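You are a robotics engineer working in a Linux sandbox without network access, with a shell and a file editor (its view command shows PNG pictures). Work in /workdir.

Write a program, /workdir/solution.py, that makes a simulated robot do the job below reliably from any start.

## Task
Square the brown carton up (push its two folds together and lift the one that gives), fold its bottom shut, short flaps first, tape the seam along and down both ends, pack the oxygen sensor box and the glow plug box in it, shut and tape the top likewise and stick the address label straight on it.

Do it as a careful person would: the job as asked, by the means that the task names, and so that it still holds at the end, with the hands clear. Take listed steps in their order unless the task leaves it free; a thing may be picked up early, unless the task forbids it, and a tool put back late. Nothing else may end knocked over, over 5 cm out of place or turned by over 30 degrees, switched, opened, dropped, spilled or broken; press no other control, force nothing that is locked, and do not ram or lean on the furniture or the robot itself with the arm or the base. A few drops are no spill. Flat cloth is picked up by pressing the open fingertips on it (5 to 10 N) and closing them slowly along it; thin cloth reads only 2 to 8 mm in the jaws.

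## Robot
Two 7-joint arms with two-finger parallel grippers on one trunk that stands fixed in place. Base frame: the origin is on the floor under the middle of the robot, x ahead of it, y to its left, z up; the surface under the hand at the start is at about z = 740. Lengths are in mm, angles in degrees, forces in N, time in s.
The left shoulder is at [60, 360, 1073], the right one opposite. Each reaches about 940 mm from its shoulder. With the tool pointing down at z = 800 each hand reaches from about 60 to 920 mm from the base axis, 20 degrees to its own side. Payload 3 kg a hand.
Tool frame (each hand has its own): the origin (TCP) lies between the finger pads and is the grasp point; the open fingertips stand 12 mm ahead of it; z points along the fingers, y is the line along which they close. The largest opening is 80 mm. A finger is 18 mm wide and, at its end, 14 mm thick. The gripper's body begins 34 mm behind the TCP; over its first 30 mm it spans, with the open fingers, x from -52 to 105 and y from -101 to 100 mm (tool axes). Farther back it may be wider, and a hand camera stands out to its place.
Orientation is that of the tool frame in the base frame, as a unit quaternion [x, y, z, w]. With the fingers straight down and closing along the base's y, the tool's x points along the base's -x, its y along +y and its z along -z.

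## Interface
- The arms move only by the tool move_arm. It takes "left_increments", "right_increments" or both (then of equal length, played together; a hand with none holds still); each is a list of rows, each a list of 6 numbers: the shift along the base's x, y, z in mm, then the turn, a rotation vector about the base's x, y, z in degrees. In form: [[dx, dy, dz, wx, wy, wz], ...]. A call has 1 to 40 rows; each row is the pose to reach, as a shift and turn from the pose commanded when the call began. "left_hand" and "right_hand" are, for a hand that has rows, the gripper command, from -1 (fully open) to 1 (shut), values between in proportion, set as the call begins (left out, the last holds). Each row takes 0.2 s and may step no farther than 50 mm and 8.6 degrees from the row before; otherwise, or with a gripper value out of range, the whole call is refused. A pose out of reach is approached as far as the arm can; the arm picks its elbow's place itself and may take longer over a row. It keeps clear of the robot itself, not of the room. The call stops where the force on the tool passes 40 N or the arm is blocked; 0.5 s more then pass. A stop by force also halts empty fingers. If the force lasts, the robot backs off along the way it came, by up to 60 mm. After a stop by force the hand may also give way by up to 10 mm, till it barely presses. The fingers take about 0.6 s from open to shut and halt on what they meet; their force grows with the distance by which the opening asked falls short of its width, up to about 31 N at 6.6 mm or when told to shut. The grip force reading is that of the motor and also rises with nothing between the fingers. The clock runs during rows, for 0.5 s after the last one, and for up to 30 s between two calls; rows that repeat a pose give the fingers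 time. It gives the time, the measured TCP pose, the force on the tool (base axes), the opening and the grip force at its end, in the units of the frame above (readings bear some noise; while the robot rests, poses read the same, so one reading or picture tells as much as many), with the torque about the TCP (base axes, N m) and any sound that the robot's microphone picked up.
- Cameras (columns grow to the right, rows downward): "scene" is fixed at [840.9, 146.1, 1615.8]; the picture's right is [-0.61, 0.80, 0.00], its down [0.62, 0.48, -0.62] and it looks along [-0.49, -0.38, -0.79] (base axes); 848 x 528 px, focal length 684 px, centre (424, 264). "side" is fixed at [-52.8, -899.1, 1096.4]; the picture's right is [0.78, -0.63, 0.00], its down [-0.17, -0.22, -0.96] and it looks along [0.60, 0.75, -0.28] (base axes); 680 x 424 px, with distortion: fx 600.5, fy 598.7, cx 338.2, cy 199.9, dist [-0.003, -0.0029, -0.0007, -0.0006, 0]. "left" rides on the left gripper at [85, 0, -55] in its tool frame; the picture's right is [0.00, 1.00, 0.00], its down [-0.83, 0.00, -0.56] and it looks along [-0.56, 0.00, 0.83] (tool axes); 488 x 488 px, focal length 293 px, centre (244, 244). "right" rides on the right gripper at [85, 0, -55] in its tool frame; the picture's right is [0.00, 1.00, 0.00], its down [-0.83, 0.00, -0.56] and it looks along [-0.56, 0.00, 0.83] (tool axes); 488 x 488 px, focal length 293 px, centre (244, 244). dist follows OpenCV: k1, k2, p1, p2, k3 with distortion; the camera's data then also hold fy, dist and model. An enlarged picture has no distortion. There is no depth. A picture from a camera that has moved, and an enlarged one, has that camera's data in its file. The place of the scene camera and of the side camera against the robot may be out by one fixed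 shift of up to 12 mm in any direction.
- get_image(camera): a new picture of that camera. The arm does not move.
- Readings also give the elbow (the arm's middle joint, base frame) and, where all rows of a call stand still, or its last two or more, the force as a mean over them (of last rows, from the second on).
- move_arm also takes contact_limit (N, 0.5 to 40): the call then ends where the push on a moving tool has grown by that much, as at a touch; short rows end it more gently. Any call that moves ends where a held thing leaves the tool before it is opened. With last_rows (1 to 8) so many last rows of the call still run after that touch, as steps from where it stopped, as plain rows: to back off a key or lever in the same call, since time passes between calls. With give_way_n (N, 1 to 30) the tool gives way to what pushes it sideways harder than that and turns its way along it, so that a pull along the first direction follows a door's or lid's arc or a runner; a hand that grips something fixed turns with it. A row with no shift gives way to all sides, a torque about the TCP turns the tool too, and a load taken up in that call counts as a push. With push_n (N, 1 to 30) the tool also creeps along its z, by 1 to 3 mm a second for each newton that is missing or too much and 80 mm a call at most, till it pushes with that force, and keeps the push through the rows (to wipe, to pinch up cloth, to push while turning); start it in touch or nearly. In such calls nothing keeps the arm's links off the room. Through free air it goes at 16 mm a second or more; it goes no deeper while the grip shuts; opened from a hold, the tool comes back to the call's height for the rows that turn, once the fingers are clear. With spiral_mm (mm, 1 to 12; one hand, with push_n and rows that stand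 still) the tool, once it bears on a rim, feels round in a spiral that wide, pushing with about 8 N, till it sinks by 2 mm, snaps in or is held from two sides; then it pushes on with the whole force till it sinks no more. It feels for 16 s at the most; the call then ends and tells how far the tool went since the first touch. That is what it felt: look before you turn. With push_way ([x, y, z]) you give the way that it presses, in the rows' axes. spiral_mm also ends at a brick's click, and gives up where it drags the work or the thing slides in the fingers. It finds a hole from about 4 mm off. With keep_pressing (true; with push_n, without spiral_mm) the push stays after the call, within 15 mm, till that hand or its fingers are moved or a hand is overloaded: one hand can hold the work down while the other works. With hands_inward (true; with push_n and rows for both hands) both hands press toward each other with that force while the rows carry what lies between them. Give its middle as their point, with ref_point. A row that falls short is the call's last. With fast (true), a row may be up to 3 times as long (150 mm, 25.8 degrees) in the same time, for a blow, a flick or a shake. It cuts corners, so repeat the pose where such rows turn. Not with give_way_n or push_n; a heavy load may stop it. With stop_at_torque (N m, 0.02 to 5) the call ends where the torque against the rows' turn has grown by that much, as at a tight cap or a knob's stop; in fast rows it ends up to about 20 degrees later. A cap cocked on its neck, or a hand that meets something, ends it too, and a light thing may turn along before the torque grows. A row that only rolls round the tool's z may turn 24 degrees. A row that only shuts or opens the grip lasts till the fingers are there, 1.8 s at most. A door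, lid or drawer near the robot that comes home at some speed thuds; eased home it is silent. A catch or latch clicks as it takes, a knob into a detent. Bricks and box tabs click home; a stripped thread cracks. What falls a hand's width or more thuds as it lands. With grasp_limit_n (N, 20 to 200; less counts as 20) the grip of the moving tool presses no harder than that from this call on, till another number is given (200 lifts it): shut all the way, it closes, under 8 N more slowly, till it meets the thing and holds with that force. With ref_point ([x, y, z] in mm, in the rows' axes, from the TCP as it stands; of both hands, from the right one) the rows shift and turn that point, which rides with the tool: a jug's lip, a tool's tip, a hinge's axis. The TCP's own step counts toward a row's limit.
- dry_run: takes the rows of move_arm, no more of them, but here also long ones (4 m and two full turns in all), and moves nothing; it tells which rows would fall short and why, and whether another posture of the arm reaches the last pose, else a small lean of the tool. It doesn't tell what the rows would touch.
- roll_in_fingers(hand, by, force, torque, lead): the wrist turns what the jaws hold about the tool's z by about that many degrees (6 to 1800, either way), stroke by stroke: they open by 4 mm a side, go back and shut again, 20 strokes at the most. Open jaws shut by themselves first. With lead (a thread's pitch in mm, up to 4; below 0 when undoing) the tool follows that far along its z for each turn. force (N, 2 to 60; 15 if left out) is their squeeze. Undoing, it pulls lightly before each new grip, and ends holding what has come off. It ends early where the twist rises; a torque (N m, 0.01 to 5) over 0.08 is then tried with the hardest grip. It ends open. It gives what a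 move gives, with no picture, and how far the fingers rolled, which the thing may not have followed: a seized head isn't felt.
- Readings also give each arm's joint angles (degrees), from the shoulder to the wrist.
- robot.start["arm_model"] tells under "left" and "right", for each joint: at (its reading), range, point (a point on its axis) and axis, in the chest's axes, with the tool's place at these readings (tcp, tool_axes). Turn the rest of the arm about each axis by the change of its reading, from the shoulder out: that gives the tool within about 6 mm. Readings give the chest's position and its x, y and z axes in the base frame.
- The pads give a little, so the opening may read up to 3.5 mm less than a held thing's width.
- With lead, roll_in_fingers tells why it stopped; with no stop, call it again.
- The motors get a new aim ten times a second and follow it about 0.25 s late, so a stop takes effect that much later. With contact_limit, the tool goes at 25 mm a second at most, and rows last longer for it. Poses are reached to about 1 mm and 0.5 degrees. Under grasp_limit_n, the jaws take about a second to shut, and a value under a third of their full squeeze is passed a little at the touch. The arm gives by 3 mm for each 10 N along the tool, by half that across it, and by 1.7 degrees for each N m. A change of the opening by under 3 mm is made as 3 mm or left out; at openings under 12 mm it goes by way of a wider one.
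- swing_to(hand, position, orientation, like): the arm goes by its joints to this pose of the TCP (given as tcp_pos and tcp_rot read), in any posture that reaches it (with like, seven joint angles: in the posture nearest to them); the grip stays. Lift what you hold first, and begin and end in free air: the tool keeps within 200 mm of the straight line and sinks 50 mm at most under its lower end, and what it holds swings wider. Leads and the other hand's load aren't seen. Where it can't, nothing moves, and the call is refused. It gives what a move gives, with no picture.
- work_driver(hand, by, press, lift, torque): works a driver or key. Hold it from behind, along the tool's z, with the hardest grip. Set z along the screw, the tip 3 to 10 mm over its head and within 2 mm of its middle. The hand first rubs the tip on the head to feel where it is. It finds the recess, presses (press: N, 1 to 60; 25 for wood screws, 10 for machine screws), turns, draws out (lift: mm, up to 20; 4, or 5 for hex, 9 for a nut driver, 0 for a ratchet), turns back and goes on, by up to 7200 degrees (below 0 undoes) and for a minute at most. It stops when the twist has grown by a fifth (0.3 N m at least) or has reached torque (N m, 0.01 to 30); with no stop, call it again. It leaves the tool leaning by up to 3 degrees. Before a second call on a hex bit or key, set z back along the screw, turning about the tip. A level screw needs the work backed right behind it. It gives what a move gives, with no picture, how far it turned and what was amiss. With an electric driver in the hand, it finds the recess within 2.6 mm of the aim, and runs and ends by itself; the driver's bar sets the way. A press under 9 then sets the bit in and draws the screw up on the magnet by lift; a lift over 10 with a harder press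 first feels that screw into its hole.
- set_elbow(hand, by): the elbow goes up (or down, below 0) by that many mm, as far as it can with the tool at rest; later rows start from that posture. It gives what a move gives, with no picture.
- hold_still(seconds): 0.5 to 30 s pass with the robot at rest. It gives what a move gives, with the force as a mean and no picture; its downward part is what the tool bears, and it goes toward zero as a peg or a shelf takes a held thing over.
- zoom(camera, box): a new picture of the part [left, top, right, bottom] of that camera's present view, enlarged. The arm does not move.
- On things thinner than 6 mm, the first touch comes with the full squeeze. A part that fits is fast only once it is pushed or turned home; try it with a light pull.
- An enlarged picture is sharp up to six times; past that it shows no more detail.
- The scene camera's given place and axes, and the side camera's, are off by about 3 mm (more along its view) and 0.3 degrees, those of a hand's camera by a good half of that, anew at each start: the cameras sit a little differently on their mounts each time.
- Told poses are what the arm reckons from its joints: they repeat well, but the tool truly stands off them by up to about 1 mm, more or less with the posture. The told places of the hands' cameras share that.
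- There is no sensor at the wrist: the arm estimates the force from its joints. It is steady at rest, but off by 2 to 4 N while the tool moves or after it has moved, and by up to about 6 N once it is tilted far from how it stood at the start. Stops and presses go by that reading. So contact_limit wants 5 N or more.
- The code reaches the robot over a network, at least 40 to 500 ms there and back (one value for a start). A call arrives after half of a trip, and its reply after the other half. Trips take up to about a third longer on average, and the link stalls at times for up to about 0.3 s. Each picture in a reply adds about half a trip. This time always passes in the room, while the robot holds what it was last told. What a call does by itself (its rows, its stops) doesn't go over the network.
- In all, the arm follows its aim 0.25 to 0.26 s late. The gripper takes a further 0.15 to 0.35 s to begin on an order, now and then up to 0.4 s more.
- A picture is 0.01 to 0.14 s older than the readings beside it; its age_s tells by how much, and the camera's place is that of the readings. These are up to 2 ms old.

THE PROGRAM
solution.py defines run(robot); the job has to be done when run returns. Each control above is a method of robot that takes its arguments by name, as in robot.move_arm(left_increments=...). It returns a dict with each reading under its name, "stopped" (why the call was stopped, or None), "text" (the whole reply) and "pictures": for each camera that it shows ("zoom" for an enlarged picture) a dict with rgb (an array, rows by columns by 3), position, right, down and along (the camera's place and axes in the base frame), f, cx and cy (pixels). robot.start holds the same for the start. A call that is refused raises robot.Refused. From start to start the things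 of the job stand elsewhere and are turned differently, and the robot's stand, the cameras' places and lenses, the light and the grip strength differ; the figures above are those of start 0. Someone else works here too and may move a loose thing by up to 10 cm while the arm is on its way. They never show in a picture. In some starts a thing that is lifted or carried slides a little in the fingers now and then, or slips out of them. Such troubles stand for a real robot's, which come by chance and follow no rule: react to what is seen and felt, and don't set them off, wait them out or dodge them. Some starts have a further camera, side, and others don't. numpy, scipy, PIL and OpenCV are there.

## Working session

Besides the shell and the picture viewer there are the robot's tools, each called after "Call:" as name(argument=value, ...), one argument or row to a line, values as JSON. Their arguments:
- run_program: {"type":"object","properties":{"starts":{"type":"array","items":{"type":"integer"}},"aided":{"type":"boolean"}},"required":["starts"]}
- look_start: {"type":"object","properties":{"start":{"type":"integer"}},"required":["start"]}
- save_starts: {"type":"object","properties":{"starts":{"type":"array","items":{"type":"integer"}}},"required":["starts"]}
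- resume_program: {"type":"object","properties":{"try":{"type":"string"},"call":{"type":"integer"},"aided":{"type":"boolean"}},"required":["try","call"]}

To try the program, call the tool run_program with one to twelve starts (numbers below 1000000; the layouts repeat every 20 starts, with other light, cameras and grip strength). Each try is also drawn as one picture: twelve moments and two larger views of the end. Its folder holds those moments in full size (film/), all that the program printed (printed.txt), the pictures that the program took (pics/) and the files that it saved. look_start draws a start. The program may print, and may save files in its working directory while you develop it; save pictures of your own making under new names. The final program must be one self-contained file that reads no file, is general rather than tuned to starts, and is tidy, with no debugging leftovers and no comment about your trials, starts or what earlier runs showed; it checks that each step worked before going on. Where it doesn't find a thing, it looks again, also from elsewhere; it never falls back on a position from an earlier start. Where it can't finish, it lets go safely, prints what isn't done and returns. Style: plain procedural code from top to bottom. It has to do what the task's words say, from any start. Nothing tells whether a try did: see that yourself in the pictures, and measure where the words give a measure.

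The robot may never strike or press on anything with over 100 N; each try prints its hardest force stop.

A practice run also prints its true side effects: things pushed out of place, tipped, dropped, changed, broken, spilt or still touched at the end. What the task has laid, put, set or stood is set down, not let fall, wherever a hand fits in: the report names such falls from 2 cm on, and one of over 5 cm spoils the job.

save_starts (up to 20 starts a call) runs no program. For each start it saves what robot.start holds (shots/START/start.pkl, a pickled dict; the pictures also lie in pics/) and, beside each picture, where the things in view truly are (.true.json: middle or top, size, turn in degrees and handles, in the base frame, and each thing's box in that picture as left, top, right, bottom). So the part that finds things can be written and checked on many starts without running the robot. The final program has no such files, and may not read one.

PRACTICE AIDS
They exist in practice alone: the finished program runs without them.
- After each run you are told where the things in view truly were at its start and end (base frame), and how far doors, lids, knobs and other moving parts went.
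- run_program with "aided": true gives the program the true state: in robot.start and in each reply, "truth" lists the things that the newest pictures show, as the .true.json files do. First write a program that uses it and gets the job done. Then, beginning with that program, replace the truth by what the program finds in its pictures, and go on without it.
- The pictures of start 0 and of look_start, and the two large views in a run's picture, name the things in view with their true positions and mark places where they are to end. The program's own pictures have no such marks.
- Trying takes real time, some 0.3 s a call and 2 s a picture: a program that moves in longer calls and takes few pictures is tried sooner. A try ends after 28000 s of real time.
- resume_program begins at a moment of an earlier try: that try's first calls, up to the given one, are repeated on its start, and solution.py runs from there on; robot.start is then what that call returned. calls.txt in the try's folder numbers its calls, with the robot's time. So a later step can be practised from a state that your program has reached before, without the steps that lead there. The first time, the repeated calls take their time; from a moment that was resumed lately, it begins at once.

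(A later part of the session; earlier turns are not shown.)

```bash
cd /workdir; mkdir -p tools out; cat > tools/truth_summary.py <<'E'
import json,glob,pickle
for s in range(20):
    th={}
    for f in glob.glob(f'shots/{s}/pics/*.true.json'):
        for t in json.load(open(f))['things']: th[t['name']]=t
    d=pickle.load(open(f'shots/{s}/start.pkl','rb'))
    print('==',s,d['left_tcp_pos'],d['right_tcp_pos'],d['chest position'],list(d['pictures']), d['pictures']['scene']['position'])
    for n,t in sorted(th.items()):
        if 'flap' in n and s>1: continue
        print('   ',n,{k:v for k,v in t.items() if k not in('name','box','moves','shut_open','tilt')})
E
python3 tools/truth_summary.py
```

```text
== 0 [408.1, 49.2, 1057.4] [504.2, -424.5, 1038.4] [-0.1, 0.1, 1072.9] ['scene', 'right', 'left', 'side'] [ 840.9  146.1 1615.8]
    address label {'centre': [485.0, 40.0, 815.0], 'size': [76.0, 114.0, 0.0], 'yaw': -90.0, 'foot_top_z': [814.0, 816.0]}
    brown carton {'centre': [370.0, -215.0, 742.0], 'size': [240.0, 101.0, 4.0], 'yaw': -90.0, 'foot_top_z': [740.0, 743.0]}
    brown carton back bottom flap {'centre': [276.0, -385.0, 752.0], 'handles': [[242.0, -424.0, 752.0]], 'axis': [0.0, -1.0, 0.0], 'pivot': [319.0, -385.0, 752.0], 'now': 0.0}
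    brown carton back top flap {'centre': [464.0, -385.0, 752.0], 'handles': [[499.0, -385.0, 752.0]], 'axis': [0.0, 1.0, 0.0], 'pivot': [421.0, -385.0, 752.0], 'now': 0.0}
    brown carton back wall {'centre': [370.0, -385.0, 752.0], 'axis': [-1.0, 0.0, 0.0], 'pivot': [370.0, -505.0, 750.0], 'now': 178.0}
    brown carton front top flap {'centre': [464.0, -215.0, 742.0], 'handles': [[499.0, -215.0, 742.0]], 'axis': [0.0, -1.0, 0.0], 'pivot': [421.0, -215.0, 742.0], 'now': 0.0}
    brown carton inside {'top': [325.0, -215.0, 828.0], 'size': [228.0, 158.0], 'yaw': -90.0}
    brown carton left top flap {'centre': [460.0, -180.0, 749.0], 'handles': [[495.0, -180.0, 749.0]], 'axis': [0.0, 1.0, -0.03], 'pivot': [417.0, -180.0, 749.0], 'now': 0.0}
    brown carton right bottom flap {'centre': [280.0, -420.0, 745.0], 'handles': [[245.0, -393.0, 744.0]], 'axis': [0.0, 1.0, -0.03], 'pivot': [323.0, -420.0, 745.0], 'now': -0.0}
    brown carton right top flap {'centre': [460.0, -420.0, 745.0], 'handles': [[495.0, -420.0, 745.0]], 'axis': [0.0, -1.0, 0.03], 'pivot': [417.0, -420.0, 745.0], 'now': -0.0}
    brown carton right wall {'centre': [370.0, -420.0, 745.0], 'axis': [-1.0, 0.0, 0.0], 'pivot': [370.0, -335.0, 743.0], 'now': 2.0}
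    glow plug box {'centre': [326.0, 179.0, 757.0], 'size': [110.0, 45.0, 35.0], 'yaw': -155.0, 'foot_top_z': [740.0, 775.0]}
    label feeder {'centre': [511.0, 40.0, 777.0], 'size': [120.0, 118.0, 75.0], 'yaw': -90.0, 'foot_top_z': [740.0, 815.0]}
    leaflet {'centre': [769.0, -300.0, 873.0], 'size': [420.0, 193.0, 265.0], 'yaw': -90.0, 'foot_top_z': [740.0, 1005.0]}
    oxygen sensor box {'centre': [353.0, -21.0, 760.0], 'size': [130.0, 50.0, 40.0], 'yaw': 133.0, 'foot_top_z': [740.0, 780.0]}
    red tape gun {'centre': [384.0, -636.0, 769.0], 'size': [307.0, 125.0, 58.0], 'yaw': 10.0, 'foot_top_z': [740.0, 798.0], 'handles': [[295.0, -669.0, 769.0]]}
== 1 [563.7, 110.4, 1034.8] [463.0, -270.8, 1047.2] [-0.0, 0.0, 1072.9] ['scene', 'right', 'left', 'side'] [ 198.8 -835.3 1347.9]
    address label {'centre': [590.0, 38.0, 815.0], 'size': [76.0, 114.0, 0.0], 'yaw': -65.0, 'foot_top_z': [814.0, 816.0]}
    brown carton {'centre': [440.0, -226.0, 742.0], 'size': [240.0, 101.0, 4.0], 'yaw': -86.0, 'foot_top_z': [740.0, 743.0]}
    brown carton back bottom flap {'centre': [357.0, -402.0, 752.0], 'handles': [[324.0, -443.0, 752.0]], 'axis': [0.06, -1.0, 0.0], 'pivot': [400.0, -399.0, 752.0], 'now': 0.0}
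    brown carton back top flap {'centre': [544.0, -390.0, 752.0], 'handles': [[579.0, -388.0, 752.0]], 'axis': [-0.06, 1.0, 0.0], 'pivot': [501.0, -392.0, 752.0], 'now': 0.0}
    brown carton back wall {'centre': [450.0, -396.0, 752.0], 'axis': [-1.0, -0.06, 0.0], 'pivot': [458.0, -515.0, 750.0], 'now': 178.0}
    brown carton front bottom flap {'centre': [346.0, -232.0, 742.0], 'handles': [[309.0, -195.0, 742.0]], 'axis': [-0.06, 1.0, 0.0], 'pivot': [389.0, -229.0, 742.0], 'now': 0.0}
    brown carton front top flap {'centre': [533.0, -220.0, 742.0], 'handles': [[568.0, -218.0, 742.0]], 'axis': [0.06, -1.0, 0.0], 'pivot': [490.0, -223.0, 742.0], 'now': 0.0}
    brown carton inside {'top': [395.0, -229.0, 828.0], 'size': [228.0, 158.0], 'yaw': -86.0}
    brown carton left bottom flap {'centre': [348.0, -197.0, 749.0], 'handles': [[315.0, -226.0, 750.0]], 'axis': [0.06, -1.0, 0.03], 'pivot': [391.0, -194.0, 749.0], 'now': 0.0}
    brown carton left top flap {'centre': [527.0, -185.0, 749.0], 'handles': [[562.0, -183.0, 749.0]], 'axis': [-0.06, 1.0, -0.03], 'pivot': [484.0, -188.0, 749.0], 'now': 0.0}
    brown carton left wall {'centre': [437.0, -191.0, 749.0], 'axis': [-1.0, -0.06, 0.0], 'pivot': [443.0, -276.0, 750.0], 'now': 2.0}
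    brown carton right top flap {'centre': [542.0, -425.0, 745.0], 'handles': [[577.0, -423.0, 745.0]], 'axis': [0.06, -1.0, 0.03], 'pivot': [499.0, -428.0, 745.0], 'now': -0.0}
    brown carton right wall {'centre': [452.0, -431.0, 745.0], 'axis': [-1.0, -0.06, 0.0], 'pivot': [447.0, -346.0, 743.0], 'now': 2.0}
    glow plug box {'centre': [454.0, 201.0, 757.0], 'size': [110.0, 45.0, 35.0], 'yaw': 45.0, 'foot_top_z': [740.0, 775.0]}
    label feeder {'centre': [613.0, 49.0, 777.0], 'size': [120.0, 118.0, 75.0], 'yaw': -65.0, 'foot_top_z': [740.0, 815.0]}
    oxygen sensor box {'centre': [401.0, 19.0, 760.0], 'size': [130.0, 50.0, 40.0], 'yaw': 117.0, 'foot_top_z': [740.0, 780.0]}
== 2 [646.7, 132.5, 1006.0] [394.7, -377.2, 990.1] [0.2, -0.0, 1073.1] ['scene', 'right', 'left', 'side'] [  -9.4  203.4 1589.8]
    address label {'centre': [543.0, -56.0, 815.0], 'size': [76.0, 114.0, 0.0], 'yaw': -74.0, 'foot_top_z': [814.0, 816.0]}
    brown carton {'centre': [369.0, -219.0, 742.0], 'size': [240.0, 101.0, 4.0], 'yaw': -80.0, 'foot_top_z': [740.0, 743.0]}
    brown carton back wall {'centre': [397.0, -387.0, 752.0], 'axis': [-0.99, -0.17, 0.0], 'pivot': [417.0, -505.0, 750.0], 'now': 178.0}
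    brown carton inside {'top': [325.0, -227.0, 828.0], 'size': [228.0, 158.0], 'yaw': -80.0}
    brown carton left wall {'centre': [363.0, -185.0, 749.0], 'axis': [-0.99, -0.17, 0.0], 'pivot': [377.0, -268.0, 750.0], 'now': 2.0}
    brown carton right wall {'centre': [403.0, -422.0, 745.0], 'axis': [-0.99, -0.17, 0.0], 'pivot': [389.0, -338.0, 743.0], 'now': 2.0}
    glow plug box {'centre': [427.0, 153.0, 757.0], 'size': [110.0, 45.0, 35.0], 'yaw': -64.0, 'foot_top_z': [740.0, 775.0]}
    label feeder {'centre': [568.0, -49.0, 777.0], 'size': [120.0, 118.0, 75.0], 'yaw': -74.0, 'foot_top_z': [740.0, 815.0]}
    oxygen sensor box {'centre': [352.0, -4.0, 760.0], 'size': [130.0, 50.0, 40.0], 'yaw': 86.0, 'foot_top_z': [740.0, 780.0]}
== 3 [643.4, 206.1, 1014.6] [492.5, -335.8, 1046.6] [0.0, 0.0, 1073.0] ['scene', 'right', 'left', 'side'] [ 285.6 -744.2 1496.5]
    address label {'centre': [585.0, 90.0, 815.0], 'size': [76.0, 114.0, 0.0], 'yaw': -90.0, 'foot_top_z': [814.0, 816.0]}
    brown carton back wall {'centre': [470.0, -335.0, 752.0], 'axis': [-1.0, 0.0, 0.0], 'pivot': [470.0, -455.0, 750.0], 'now': 178.0}
    brown carton inside {'top': [425.0, -165.0, 828.0], 'size': [228.0, 158.0], 'yaw': -90.0}
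    brown carton left wall {'centre': [470.0, -130.0, 749.0], 'axis': [-1.0, 0.0, 0.0], 'pivot': [470.0, -215.0, 750.0], 'now': 2.0}
    brown carton right wall {'centre': [470.0, -370.0, 745.0], 'axis': [-1.0, 0.0, 0.0], 'pivot': [470.0, -285.0, 743.0], 'now': 2.0}
    glow plug box {'centre': [388.0, 141.0, 757.0], 'size': [110.0, 45.0, 35.0], 'yaw': 60.0, 'foot_top_z': [740.0, 775.0]}
    label feeder {'centre': [611.0, 90.0, 777.0], 'size': [120.0, 118.0, 75.0], 'yaw': -90.0, 'foot_top_z': [740.0, 815.0]}
    oxygen sensor box {'centre': [421.0, 2.0, 760.0], 'size': [130.0, 50.0, 40.0], 'yaw': 171.0, 'foot_top_z': [740.0, 780.0]}
    red tape gun {'centre': [484.0, -586.0, 769.0], 'size': [307.0, 125.0, 58.0], 'yaw': 10.0, 'foot_top_z': [740.0, 798.0], 'handles': [[395.0, -619.0, 769.0]]}
== 4 [662.8, 200.2, 1081.9] [577.6, -385.2, 990.9] [0.0, 0.1, 1073.1] ['scene', 'right', 'left', 'side'] [ -47.   274.1 1623.8]
    address label {'centre': [485.0, 90.0, 815.0], 'size': [76.0, 114.0, 0.0], 'yaw': -90.0, 'foot_top_z': [814.0, 816.0]}
    brown carton {'centre': [370.0, -165.0, 742.0], 'size': [240.0, 101.0, 4.0], 'yaw': -90.0, 'foot_top_z': [740.0, 743.0]}
    brown carton back wall {'centre': [370.0, -335.0, 752.0], 'axis': [-1.0, 0.0, 0.0], 'pivot': [370.0, -455.0, 750.0], 'now': 178.0}
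    brown carton inside {'top': [325.0, -165.0, 828.0], 'size': [228.0, 158.0], 'yaw': -90.0}
    brown carton left wall {'centre': [370.0, -130.0, 749.0], 'axis': [-1.0, 0.0, 0.0], 'pivot': [370.0, -215.0, 750.0], 'now': 2.0}
    glow plug box {'centre': [283.0, 150.0, 757.0], 'size': [110.0, 45.0, 35.0], 'yaw': -118.0, 'foot_top_z': [740.0, 775.0]}
    label feeder {'centre': [511.0, 90.0, 777.0], 'size': [120.0, 118.0, 75.0], 'yaw': -90.0, 'foot_top_z': [740.0, 815.0]}
    leaflet {'centre': [769.0, -250.0, 873.0], 'size': [420.0, 193.0, 265.0], 'yaw': -90.0, 'foot_top_z': [740.0, 1005.0]}
    oxygen sensor box {'centre': [310.0, 40.0, 760.0], 'size': [130.0, 50.0, 40.0], 'yaw': -2.0, 'foot_top_z': [740.0, 780.0]}
    red tape gun {'centre': [384.0, -586.0, 769.0], 'size': [307.0, 125.0, 58.0], 'yaw': 10.0, 'foot_top_z': [740.0, 798.0], 'handles': [[295.0, -619.0, 769.0]]}
== 5 [614.0, 162.0, 1039.9] [498.7, -344.7, 1072.5] [0.1, -0.0, 1073.2] ['scene', 'right', 'left', 'side'] [ -15.7 -679.9 1539.7]
    address label {'centre': [485.0, 40.0, 815.0], 'size': [76.0, 114.0, 0.0], 'yaw': -90.0, 'foot_top_z': [814.0, 816.0]}
    brown carton {'centre': [447.0, -182.0, 742.0], 'size': [240.0, 101.0, 4.0], 'yaw': -97.0, 'foot_top_z': [740.0, 743.0]}
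    brown carton back wall {'centre': [425.0, -350.0, 752.0], 'axis': [-0.99, 0.12, 0.0], 'pivot': [410.0, -469.0, 750.0], 'now': 178.0}
    brown carton inside {'top': [402.0, -176.0, 828.0], 'size': [228.0, 158.0], 'yaw': -97.0}
    brown carton left wall {'centre': [451.0, -147.0, 749.0], 'axis': [-0.99, 0.12, 0.0], 'pivot': [440.0, -231.0, 750.0], 'now': 2.0}
    brown carton right wall {'centre': [421.0, -385.0, 745.0], 'axis': [-0.99, 0.12, 0.0], 'pivot': [432.0, -301.0, 743.0], 'now': 2.0}
    glow plug box {'centre': [319.0, 108.0, 757.0], 'size': [110.0, 45.0, 35.0], 'yaw': -166.0, 'foot_top_z': [740.0, 775.0]}
    label feeder {'centre': [511.0, 40.0, 777.0], 'size': [120.0, 118.0, 75.0], 'yaw': -90.0, 'foot_top_z': [740.0, 815.0]}
    leaflet {'centre': [769.0, -300.0, 873.0], 'size': [420.0, 193.0, 265.0], 'yaw': -90.0, 'foot_top_z': [740.0, 1005.0]}
    oxygen sensor box {'centre': [285.0, 34.0, 760.0], 'size': [130.0, 50.0, 40.0], 'yaw': 179.0, 'foot_top_z': [740.0, 780.0]}
== 6 [623.3, 169.7, 1075.4] [497.6, -296.8, 1037.2] [0.1, 0.1, 1073.1] ['scene', 'right', 'left', 'side'] [ 382.4  608.6 1390.9]
    address label {'centre': [502.0, 220.0, 815.0], 'size': [76.0, 114.0, 0.0], 'yaw': -104.0, 'foot_top_z': [814.0, 816.0]}
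    brown carton {'centre': [399.0, -164.0, 742.0], 'size': [240.0, 101.0, 4.0], 'yaw': -76.0, 'foot_top_z': [740.0, 743.0]}
    brown carton back wall {'centre': [440.0, -329.0, 752.0], 'axis': [-0.97, -0.24, 0.0], 'pivot': [469.0, -445.0, 750.0], 'now': 178.0}
    brown carton inside {'top': [356.0, -175.0, 828.0], 'size': [228.0, 158.0], 'yaw': -76.0}
    brown carton left wall {'centre': [390.0, -130.0, 749.0], 'axis': [-0.97, -0.24, 0.0], 'pivot': [411.0, -213.0, 750.0], 'now': 2.0}
    brown carton right wall {'centre': [449.0, -363.0, 745.0], 'axis': [-0.97, -0.24, 0.0], 'pivot': [428.0, -281.0, 743.0], 'now': 2.0}
    glow plug box {'centre': [372.0, 191.0, 757.0], 'size': [110.0, 45.0, 35.0], 'yaw': -42.0, 'foot_top_z': [740.0, 775.0]}
    label feeder {'centre': [527.0, 213.0, 777.0], 'size': [120.0, 118.0, 75.0], 'yaw': -104.0, 'foot_top_z': [740.0, 815.0]}
    oxygen sensor box {'centre': [438.0, 59.0, 760.0], 'size': [130.0, 50.0, 40.0], 'yaw': 5.0, 'foot_top_z': [740.0, 780.0]}
    red tape gun {'centre': [463.0, -541.0, 769.0], 'size': [307.0, 125.0, 58.0], 'yaw': 14.0, 'foot_top_z': [740.0, 798.0], 'handles': [[377.0, -581.0, 769.0]]}
== 7 [481.4, 60.1, 1029.1] [446.0, -360.6, 1038.5] [-0.1, 0.1, 1073.1] ['scene', 'right', 'left', 'side'] [   70.8 -1150.6  1694.6]
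    address label {'centre': [485.0, -10.0, 815.0], 'size': [76.0, 114.0, 0.0], 'yaw': -90.0, 'foot_top_z': [814.0, 816.0]}
    brown carton {'centre': [370.0, -265.0, 742.0], 'size': [240.0, 101.0, 4.0], 'yaw': -90.0, 'foot_top_z': [740.0, 743.0]}
    brown carton back wall {'centre': [370.0, -435.0, 752.0], 'axis': [-1.0, 0.0, 0.0], 'pivot': [370.0, -555.0, 750.0], 'now': 178.0}
    brown carton inside {'top': [326.0, -265.0, 828.0], 'size': [228.0, 158.0], 'yaw': -90.0}
    brown carton left wall {'centre': [370.0, -230.0, 749.0], 'axis': [-1.0, 0.0, 0.0], 'pivot': [370.0, -315.0, 750.0], 'now': 2.0}
    brown carton right wall {'centre': [370.0, -470.0, 745.0], 'axis': [-1.0, 0.0, 0.0], 'pivot': [370.0, -385.0, 743.0], 'now': 2.0}
    glow plug box {'centre': [378.0, 84.0, 757.0], 'size': [110.0, 45.0, 35.0], 'yaw': 116.0, 'foot_top_z': [740.0, 775.0]}
    label feeder {'centre': [511.0, -10.0, 777.0], 'size': [120.0, 118.0, 75.0], 'yaw': -90.0, 'foot_top_z': [740.0, 815.0]}
    oxygen sensor box {'centre': [257.0, 59.0, 760.0], 'size': [130.0, 50.0, 40.0], 'yaw': 92.0, 'foot_top_z': [740.0, 780.0]}
== 8 [512.1, 187.0, 1029.1] [593.9, -252.8, 1077.5] [-0.0, -0.3, 1073.0] ['scene', 'right', 'left', 'side'] [1008.4 -148.6 1572.7]
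    address label {'centre': [488.0, 201.0, 815.0], 'size': [76.0, 114.0, 0.0], 'yaw': -87.0, 'foot_top_z': [814.0, 816.0]}
    brown carton {'centre': [475.0, -160.0, 742.0], 'size': [240.0, 101.0, 4.0], 'yaw': -98.0, 'foot_top_z': [740.0, 743.0]}
    brown carton back wall {'centre': [451.0, -328.0, 752.0], 'axis': [-0.99, 0.14, 0.0], 'pivot': [434.0, -447.0, 750.0], 'now': 178.0}
    brown carton inside {'top': [431.0, -153.0, 828.0], 'size': [228.0, 158.0], 'yaw': -98.0}
    brown carton left wall {'centre': [480.0, -125.0, 749.0], 'axis': [-0.99, 0.14, 0.0], 'pivot': [468.0, -209.0, 750.0], 'now': 2.0}
    glow plug box {'centre': [407.0, 259.0, 757.0], 'size': [110.0, 45.0, 35.0], 'yaw': 89.0, 'foot_top_z': [740.0, 775.0]}
    label feeder {'centre': [513.0, 202.0, 777.0], 'size': [120.0, 118.0, 75.0], 'yaw': -87.0, 'foot_top_z': [740.0, 815.0]}
    leaflet {'centre': [725.0, -158.0, 873.0], 'size': [420.0, 193.0, 265.0], 'yaw': -93.0, 'foot_top_z': [740.0, 1005.0]}
    oxygen sensor box {'centre': [307.0, 109.0, 760.0], 'size': [130.0, 50.0, 40.0], 'yaw': -113.0, 'foot_top_z': [740.0, 780.0]}
== 9 [599.6, 144.7, 1009.7] [482.4, -350.2, 1007.8] [-0.0, 0.1, 1073.0] ['scene', 'right', 'left', 'side'] [ 203.6 -840.2 1442.9]
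    address label {'centre': [650.0, 31.0, 815.0], 'size': [76.0, 114.0, 0.0], 'yaw': -98.0, 'foot_top_z': [814.0, 816.0]}
    brown carton back wall {'centre': [465.0, -329.0, 752.0], 'axis': [-0.93, -0.37, 0.0], 'pivot': [509.0, -441.0, 750.0], 'now': 178.0}
    brown carton inside {'top': [361.0, -188.0, 828.0], 'size': [228.0, 158.0], 'yaw': -69.0}
    brown carton left wall {'centre': [390.0, -139.0, 749.0], 'axis': [-0.93, -0.37, 0.0], 'pivot': [421.0, -218.0, 750.0], 'now': 2.0}
    brown carton right wall {'centre': [478.0, -362.0, 745.0], 'axis': [-0.93, -0.37, 0.0], 'pivot': [447.0, -283.0, 743.0], 'now': 2.0}
    glow plug box {'centre': [496.0, 181.0, 757.0], 'size': [110.0, 45.0, 35.0], 'yaw': 22.0, 'foot_top_z': [740.0, 775.0]}
    label feeder {'centre': [676.0, 27.0, 777.0], 'size': [120.0, 118.0, 75.0], 'yaw': -98.0, 'foot_top_z': [740.0, 815.0]}
    oxygen sensor box {'centre': [407.0, 32.0, 760.0], 'size': [130.0, 50.0, 40.0], 'yaw': 18.0, 'foot_top_z': [740.0, 780.0]}
    red tape gun {'centre': [506.0, -531.0, 769.0], 'size': [307.0, 125.0, 58.0], 'yaw': 11.0, 'foot_top_z': [740.0, 798.0], 'handles': [[417.0, -566.0, 769.0]]}
== 10 [584.1, 159.0, 1046.1] [470.7, -302.6, 1024.9] [0.0, -0.0, 1073.0] ['scene', 'right', 'left', 'side'] [ 158.5 -720.9 1566.8]
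    address label {'centre': [698.0, -22.0, 815.0], 'size': [76.0, 114.0, 0.0], 'yaw': -112.0, 'foot_top_z': [814.0, 816.0]}
    brown carton back wall {'centre': [515.0, -342.0, 752.0], 'axis': [-0.92, -0.4, 0.0], 'pivot': [563.0, -452.0, 750.0], 'now': 178.0}
    brown carton inside {'top': [406.0, -203.0, 828.0], 'size': [228.0, 158.0], 'yaw': -67.0}
    brown carton left wall {'centre': [433.0, -154.0, 749.0], 'axis': [-0.92, -0.4, 0.0], 'pivot': [467.0, -232.0, 750.0], 'now': 2.0}
    brown carton right wall {'centre': [529.0, -374.0, 745.0], 'axis': [-0.92, -0.4, 0.0], 'pivot': [495.0, -296.0, 743.0], 'now': 2.0}
    glow plug box {'centre': [555.0, 184.0, 757.0], 'size': [110.0, 45.0, 35.0], 'yaw': -22.0, 'foot_top_z': [740.0, 775.0]}
    label feeder {'centre': [722.0, -32.0, 777.0], 'size': [120.0, 118.0, 75.0], 'yaw': -112.0, 'foot_top_z': [740.0, 815.0]}
    oxygen sensor box {'centre': [509.0, 26.0, 760.0], 'size': [130.0, 50.0, 40.0], 'yaw': -41.0, 'foot_top_z': [740.0, 780.0]}
== 11 [592.1, 324.9, 1044.1] [648.8, -161.3, 979.9] [0.1, 0.0, 1073.0] ['scene', 'right', 'left', 'side'] [1085.7  276.  1484.8]
    address label {'centre': [589.0, 176.0, 815.0], 'size': [76.0, 114.0, 0.0], 'yaw': -69.0, 'foot_top_z': [814.0, 816.0]}
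    brown carton {'centre': [528.0, -79.0, 742.0], 'size': [240.0, 101.0, 4.0], 'yaw': -74.0, 'foot_top_z': [740.0, 743.0]}
    brown carton back wall {'centre': [573.0, -242.0, 752.0], 'axis': [-0.96, -0.27, 0.0], 'pivot': [605.0, -358.0, 750.0], 'now': 178.0}
    brown carton inside {'top': [485.0, -91.0, 828.0], 'size': [228.0, 158.0], 'yaw': -74.0}
    brown carton left wall {'centre': [518.0, -45.0, 749.0], 'axis': [-0.96, -0.27, 0.0], 'pivot': [541.0, -127.0, 750.0], 'now': 2.0}
    brown carton right wall {'centre': [583.0, -276.0, 745.0], 'axis': [-0.96, -0.27, 0.0], 'pivot': [560.0, -194.0, 743.0], 'now': 2.0}
    glow plug box {'centre': [393.0, 301.0, 757.0], 'size': [110.0, 45.0, 35.0], 'yaw': -35.0, 'foot_top_z': [740.0, 775.0]}
    label feeder {'centre': [613.0, 185.0, 777.0], 'size': [120.0, 118.0, 75.0], 'yaw': -69.0, 'foot_top_z': [740.0, 815.0]}
    leaflet {'centre': [860.0, -107.0, 873.0], 'size': [420.0, 193.0, 265.0], 'yaw': -93.0, 'foot_top_z': [740.0, 1005.0]}
    oxygen sensor box {'centre': [412.0, 158.0, 760.0], 'size': [130.0, 50.0, 40.0], 'yaw': -156.0, 'foot_top_z': [740.0, 780.0]}
== 12 [611.6, -14.5, 1055.9] [448.4, -359.0, 1083.0] [0.0, 0.1, 1073.1] ['scene', 'right', 'left', 'side'] [  34.7 -834.4 1466.7]
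    address label {'centre': [548.0, -33.0, 815.0], 'size': [76.0, 114.0, 0.0], 'yaw': -73.0, 'foot_top_z': [814.0, 816.0]}
    brown carton back wall {'centre': [396.0, -425.0, 752.0], 'axis': [-0.99, -0.12, 0.0], 'pivot': [410.0, -544.0, 750.0], 'now': 178.0}
    brown carton inside {'top': [332.0, -262.0, 828.0], 'size': [228.0, 158.0], 'yaw': -83.0}
    brown carton left wall {'centre': [372.0, -221.0, 749.0], 'axis': [-0.99, -0.12, 0.0], 'pivot': [382.0, -306.0, 750.0], 'now': 2.0}
    brown carton right wall {'centre': [400.0, -460.0, 745.0], 'axis': [-0.99, -0.12, 0.0], 'pivot': [390.0, -375.0, 743.0], 'now': 2.0}
    glow plug box {'centre': [445.0, 140.0, 757.0], 'size': [110.0, 45.0, 35.0], 'yaw': -141.0, 'foot_top_z': [740.0, 775.0]}
    label feeder {'centre': [573.0, -26.0, 777.0], 'size': [120.0, 118.0, 75.0], 'yaw': -73.0, 'foot_top_z': [740.0, 815.0]}
    oxygen sensor box {'centre': [313.0, -8.0, 760.0], 'size': [130.0, 50.0, 40.0], 'yaw': -40.0, 'foot_top_z': [740.0, 780.0]}
== 13 [657.6, 185.4, 981.9] [478.6, -270.8, 1042.4] [0.1, -0.1, 1073.1] ['scene', 'right', 'left', 'side'] [ 368.1 -743.5 1486.7]
    address label {'centre': [516.0, 165.0, 815.0], 'size': [76.0, 114.0, 0.0], 'yaw': -99.0, 'foot_top_z': [814.0, 816.0]}
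    brown carton {'centre': [377.0, -180.0, 742.0], 'size': [240.0, 101.0, 4.0], 'yaw': -91.0, 'foot_top_z': [740.0, 743.0]}
    brown carton back wall {'centre': [374.0, -350.0, 752.0], 'axis': [-1.0, 0.01, 0.0], 'pivot': [373.0, -470.0, 750.0], 'now': 178.0}
    brown carton inside {'top': [332.0, -179.0, 828.0], 'size': [228.0, 158.0], 'yaw': -91.0}
    brown carton left wall {'centre': [377.0, -145.0, 749.0], 'axis': [-1.0, 0.01, 0.0], 'pivot': [376.0, -230.0, 750.0], 'now': 2.0}
    brown carton right wall {'centre': [374.0, -385.0, 745.0], 'axis': [-1.0, 0.01, 0.0], 'pivot': [375.0, -300.0, 743.0], 'now': 2.0}
    glow plug box {'centre': [403.0, 194.0, 757.0], 'size': [110.0, 45.0, 35.0], 'yaw': 64.0, 'foot_top_z': [740.0, 775.0]}
    label feeder {'centre': [541.0, 161.0, 777.0], 'size': [120.0, 118.0, 75.0], 'yaw': -99.0, 'foot_top_z': [740.0, 815.0]}
    oxygen sensor box {'centre': [311.0, 43.0, 760.0], 'size': [130.0, 50.0, 40.0], 'yaw': -88.0, 'foot_top_z': [740.0, 780.0]}
== 14 [498.3, 190.4, 1048.3] [571.6, -389.5, 992.0] [-0.1, 0.0, 1073.0] ['scene', 'right', 'left', 'side'] [  61.   707.9 2281. ]
    address label {'centre': [863.0, -1.0, 815.0], 'size': [76.0, 114.0, 0.0], 'yaw': -91.0, 'foot_top_z': [814.0, 816.0]}
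    brown carton {'centre': [619.0, -207.0, 742.0], 'size': [240.0, 101.0, 4.0], 'yaw': -78.0, 'foot_top_z': [740.0, 743.0]}
    brown carton back wall {'centre': [655.0, -373.0, 752.0], 'axis': [-0.98, -0.21, 0.0], 'pivot': [680.0, -491.0, 750.0], 'now': 178.0}
    brown carton inside {'top': [576.0, -217.0, 828.0], 'size': [228.0, 158.0], 'yaw': -78.0}
    brown carton left wall {'centre': [612.0, -173.0, 749.0], 'axis': [-0.98, -0.21, 0.0], 'pivot': [630.0, -256.0, 750.0], 'now': 2.0}
    brown carton right wall {'centre': [662.0, -408.0, 745.0], 'axis': [-0.98, -0.21, 0.0], 'pivot': [644.0, -325.0, 743.0], 'now': 2.0}
    glow plug box {'centre': [631.0, 187.0, 757.0], 'size': [110.0, 45.0, 35.0], 'yaw': -78.0, 'foot_top_z': [740.0, 775.0]}
    oxygen sensor box {'centre': [654.0, 48.0, 760.0], 'size': [130.0, 50.0, 40.0], 'yaw': -149.0, 'foot_top_z': [740.0, 780.0]}
    red tape gun {'centre': [743.0, -581.0, 769.0], 'size': [307.0, 125.0, 58.0], 'yaw': 12.0, 'foot_top_z': [740.0, 798.0], 'handles': [[656.0, -618.0, 769.0]]}
== 15 [618.7, 225.0, 1066.7] [516.4, -198.8, 1069.7] [-0.0, 0.0, 1073.0] ['scene', 'right', 'left', 'side'] [ 906.5 -217.3 1624.8]
    address label {'centre': [584.0, 118.0, 815.0], 'size': [76.0, 114.0, 0.0], 'yaw': -62.0, 'foot_top_z': [814.0, 816.0]}
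    brown carton {'centre': [454.0, -128.0, 742.0], 'size': [240.0, 101.0, 4.0], 'yaw': -112.0, 'foot_top_z': [740.0, 743.0]}
    brown carton back wall {'centre': [391.0, -286.0, 752.0], 'axis': [-0.93, 0.37, 0.0], 'pivot': [347.0, -398.0, 750.0], 'now': 178.0}
    brown carton inside {'top': [412.0, -112.0, 828.0], 'size': [228.0, 158.0], 'yaw': -112.0}
    brown carton left wall {'centre': [467.0, -96.0, 749.0], 'axis': [-0.93, 0.37, 0.0], 'pivot': [435.0, -175.0, 750.0], 'now': 2.0}
    brown carton right wall {'centre': [378.0, -319.0, 745.0], 'axis': [-0.93, 0.37, 0.0], 'pivot': [410.0, -240.0, 743.0], 'now': 2.0}
    glow plug box {'centre': [320.0, 209.0, 757.0], 'size': [110.0, 45.0, 35.0], 'yaw': 68.0, 'foot_top_z': [740.0, 775.0]}
    label feeder {'centre': [607.0, 130.0, 777.0], 'size': [120.0, 118.0, 75.0], 'yaw': -62.0, 'foot_top_z': [740.0, 815.0]}
    leaflet {'centre': [779.0, -188.0, 873.0], 'size': [420.0, 193.0, 265.0], 'yaw': -93.0, 'foot_top_z': [740.0, 1005.0]}
    oxygen sensor box {'centre': [447.0, 225.0, 760.0], 'size': [130.0, 50.0, 40.0], 'yaw': -96.0, 'foot_top_z': [740.0, 780.0]}
== 16 [471.1, 225.8, 995.2] [621.1, -303.6, 991.9] [0.1, -0.1, 1073.0] ['scene', 'right', 'left', 'side'] [ 150.1  -52.8 1756.7]
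    address label {'centre': [485.0, 140.0, 815.0], 'size': [76.0, 114.0, 0.0], 'yaw': -90.0, 'foot_top_z': [814.0, 816.0]}
    brown carton {'centre': [421.0, -102.0, 742.0], 'size': [240.0, 101.0, 4.0], 'yaw': -85.0, 'foot_top_z': [740.0, 743.0]}
    brown carton back wall {'centre': [437.0, -271.0, 752.0], 'axis': [-1.0, -0.09, 0.0], 'pivot': [449.0, -391.0, 750.0], 'now': 178.0}
    brown carton inside {'top': [377.0, -106.0, 828.0], 'size': [228.0, 158.0], 'yaw': -85.0}
    brown carton right wall {'centre': [441.0, -306.0, 745.0], 'axis': [-1.0, -0.09, 0.0], 'pivot': [432.0, -222.0, 743.0], 'now': 2.0}
    glow plug box {'centre': [296.0, 239.0, 757.0], 'size': [110.0, 45.0, 35.0], 'yaw': 77.0, 'foot_top_z': [740.0, 775.0]}
    label feeder {'centre': [511.0, 140.0, 777.0], 'size': [120.0, 118.0, 75.0], 'yaw': -90.0, 'foot_top_z': [740.0, 815.0]}
    leaflet {'centre': [769.0, -200.0, 873.0], 'size': [420.0, 193.0, 265.0], 'yaw': -90.0, 'foot_top_z': [740.0, 1005.0]}
    oxygen sensor box {'centre': [357.0, 129.0, 760.0], 'size': [130.0, 50.0, 40.0], 'yaw': -177.0, 'foot_top_z': [740.0, 780.0]}
    red tape gun {'centre': [384.0, -536.0, 769.0], 'size': [307.0, 125.0, 58.0], 'yaw': 10.0, 'foot_top_z': [740.0, 798.0], 'handles': [[295.0, -569.0, 769.0]]}
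== 17 [506.4, 180.9, 1004.8] [463.5, -228.8, 988.3] [-0.0, 0.1, 1073.0] ['scene', 'right', 'left', 'side'] [ 462.3 -805.  1404. ]
    address label {'centre': [696.0, 103.0, 815.0], 'size': [76.0, 114.0, 0.0], 'yaw': -75.0, 'foot_top_z': [814.0, 816.0]}
    brown carton {'centre': [523.0, -149.0, 742.0], 'size': [240.0, 101.0, 4.0], 'yaw': -64.0, 'foot_top_z': [740.0, 743.0]}
    brown carton back wall {'centre': [598.0, -301.0, 752.0], 'axis': [-0.9, -0.44, 0.0], 'pivot': [651.0, -409.0, 750.0], 'now': 178.0}
    brown carton inside {'top': [483.0, -169.0, 828.0], 'size': [228.0, 158.0], 'yaw': -64.0}
    brown carton left wall {'centre': [508.0, -117.0, 749.0], 'axis': [-0.9, -0.44, 0.0], 'pivot': [545.0, -194.0, 750.0], 'now': 2.0}
    brown carton right wall {'centre': [614.0, -333.0, 745.0], 'axis': [-0.9, -0.44, 0.0], 'pivot': [576.0, -257.0, 743.0], 'now': 2.0}
    glow plug box {'centre': [563.0, 215.0, 757.0], 'size': [110.0, 45.0, 35.0], 'yaw': -93.0, 'foot_top_z': [740.0, 775.0]}
    label feeder {'centre': [721.0, 110.0, 777.0], 'size': [120.0, 118.0, 75.0], 'yaw': -75.0, 'foot_top_z': [740.0, 815.0]}
    oxygen sensor box {'centre': [486.0, 51.0, 760.0], 'size': [130.0, 50.0, 40.0], 'yaw': 7.0, 'foot_top_z': [740.0, 780.0]}
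== 18 [574.1, 222.3, 1050.1] [530.4, -222.4, 1043.8] [0.1, 0.1, 1073.0] ['scene', 'right', 'left', 'side'] [  77.7  544.9 1325.2]
    address label {'centre': [571.0, 81.0, 815.0], 'size': [76.0, 114.0, 0.0], 'yaw': -101.0, 'foot_top_z': [814.0, 816.0]}
    brown carton {'centre': [418.0, -137.0, 742.0], 'size': [240.0, 101.0, 4.0], 'yaw': -70.0, 'foot_top_z': [740.0, 743.0]}
    brown carton back wall {'centre': [476.0, -296.0, 752.0], 'axis': [-0.94, -0.34, 0.0], 'pivot': [517.0, -409.0, 750.0], 'now': 178.0}
    brown carton inside {'top': [376.0, -152.0, 828.0], 'size': [228.0, 158.0], 'yaw': -70.0}
    brown carton left wall {'centre': [406.0, -104.0, 749.0], 'axis': [-0.94, -0.34, 0.0], 'pivot': [435.0, -183.0, 750.0], 'now': 2.0}
    brown carton right wall {'centre': [488.0, -329.0, 745.0], 'axis': [-0.94, -0.34, 0.0], 'pivot': [459.0, -249.0, 743.0], 'now': 2.0}
    glow plug box {'centre': [391.0, 190.0, 757.0], 'size': [110.0, 45.0, 35.0], 'yaw': -175.0, 'foot_top_z': [740.0, 775.0]}
    label feeder {'centre': [596.0, 75.0, 777.0], 'size': [120.0, 118.0, 75.0], 'yaw': -101.0, 'foot_top_z': [740.0, 815.0]}
    leaflet {'centre': [830.0, -202.0, 873.0], 'size': [420.0, 193.0, 265.0], 'yaw': -87.0, 'foot_top_z': [740.0, 1005.0]}
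    oxygen sensor box {'centre': [374.0, 71.0, 760.0], 'size': [130.0, 50.0, 40.0], 'yaw': -9.0, 'foot_top_z': [740.0, 780.0]}
== 19 [676.6, 153.1, 1054.2] [548.5, -364.9, 1009.6] [0.2, 0.1, 1073.0] ['scene', 'right', 'left', 'side'] [ 460.2  -75.5 1879.8]
    address label {'centre': [523.0, 0.0, 815.0], 'size': [76.0, 114.0, 0.0], 'yaw': -66.0, 'foot_top_z': [814.0, 816.0]}
    brown carton back wall {'centre': [437.0, -396.0, 752.0], 'axis': [-0.96, 0.29, 0.0], 'pivot': [402.0, -511.0, 750.0], 'now': 178.0}
    brown carton inside {'top': [443.0, -221.0, 828.0], 'size': [228.0, 158.0], 'yaw': -107.0}
    brown carton left wall {'centre': [496.0, -200.0, 749.0], 'axis': [-0.96, 0.29, 0.0], 'pivot': [472.0, -282.0, 750.0], 'now': 2.0}
    brown carton right wall {'centre': [426.0, -430.0, 745.0], 'axis': [-0.96, 0.29, 0.0], 'pivot': [451.0, -349.0, 743.0], 'now': 2.0}
    glow plug box {'centre': [367.0, 128.0, 757.0], 'size': [110.0, 45.0, 35.0], 'yaw': -38.0, 'foot_top_z': [740.0, 775.0]}
    label feeder {'centre': [547.0, 11.0, 777.0], 'size': [120.0, 118.0, 75.0], 'yaw': -66.0, 'foot_top_z': [740.0, 815.0]}
    leaflet {'centre': [797.0, -480.0, 873.0], 'size': [420.0, 193.0, 265.0], 'yaw': -86.0, 'foot_top_z': [740.0, 1005.0]}
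    oxygen sensor box {'centre': [317.0, -47.0, 760.0], 'size': [130.0, 50.0, 40.0], 'yaw': 95.0, 'foot_top_z': [740.0, 780.0]}
```

```bash
cd /workdir; python3 -c "
from PIL import Image
for k in range(2):
    W=Image.new('RGB',(636*3,396*4))
    for i in range(10):
        im=Image.open(f'shots/{k*10+i}/pics/000_scene.png').resize((636,396))
        W.paste(im,((i%3)*636,(i//3)*396))
    W.save(f'out/scenes{k}.png')
"
```

```text
(no output)
```

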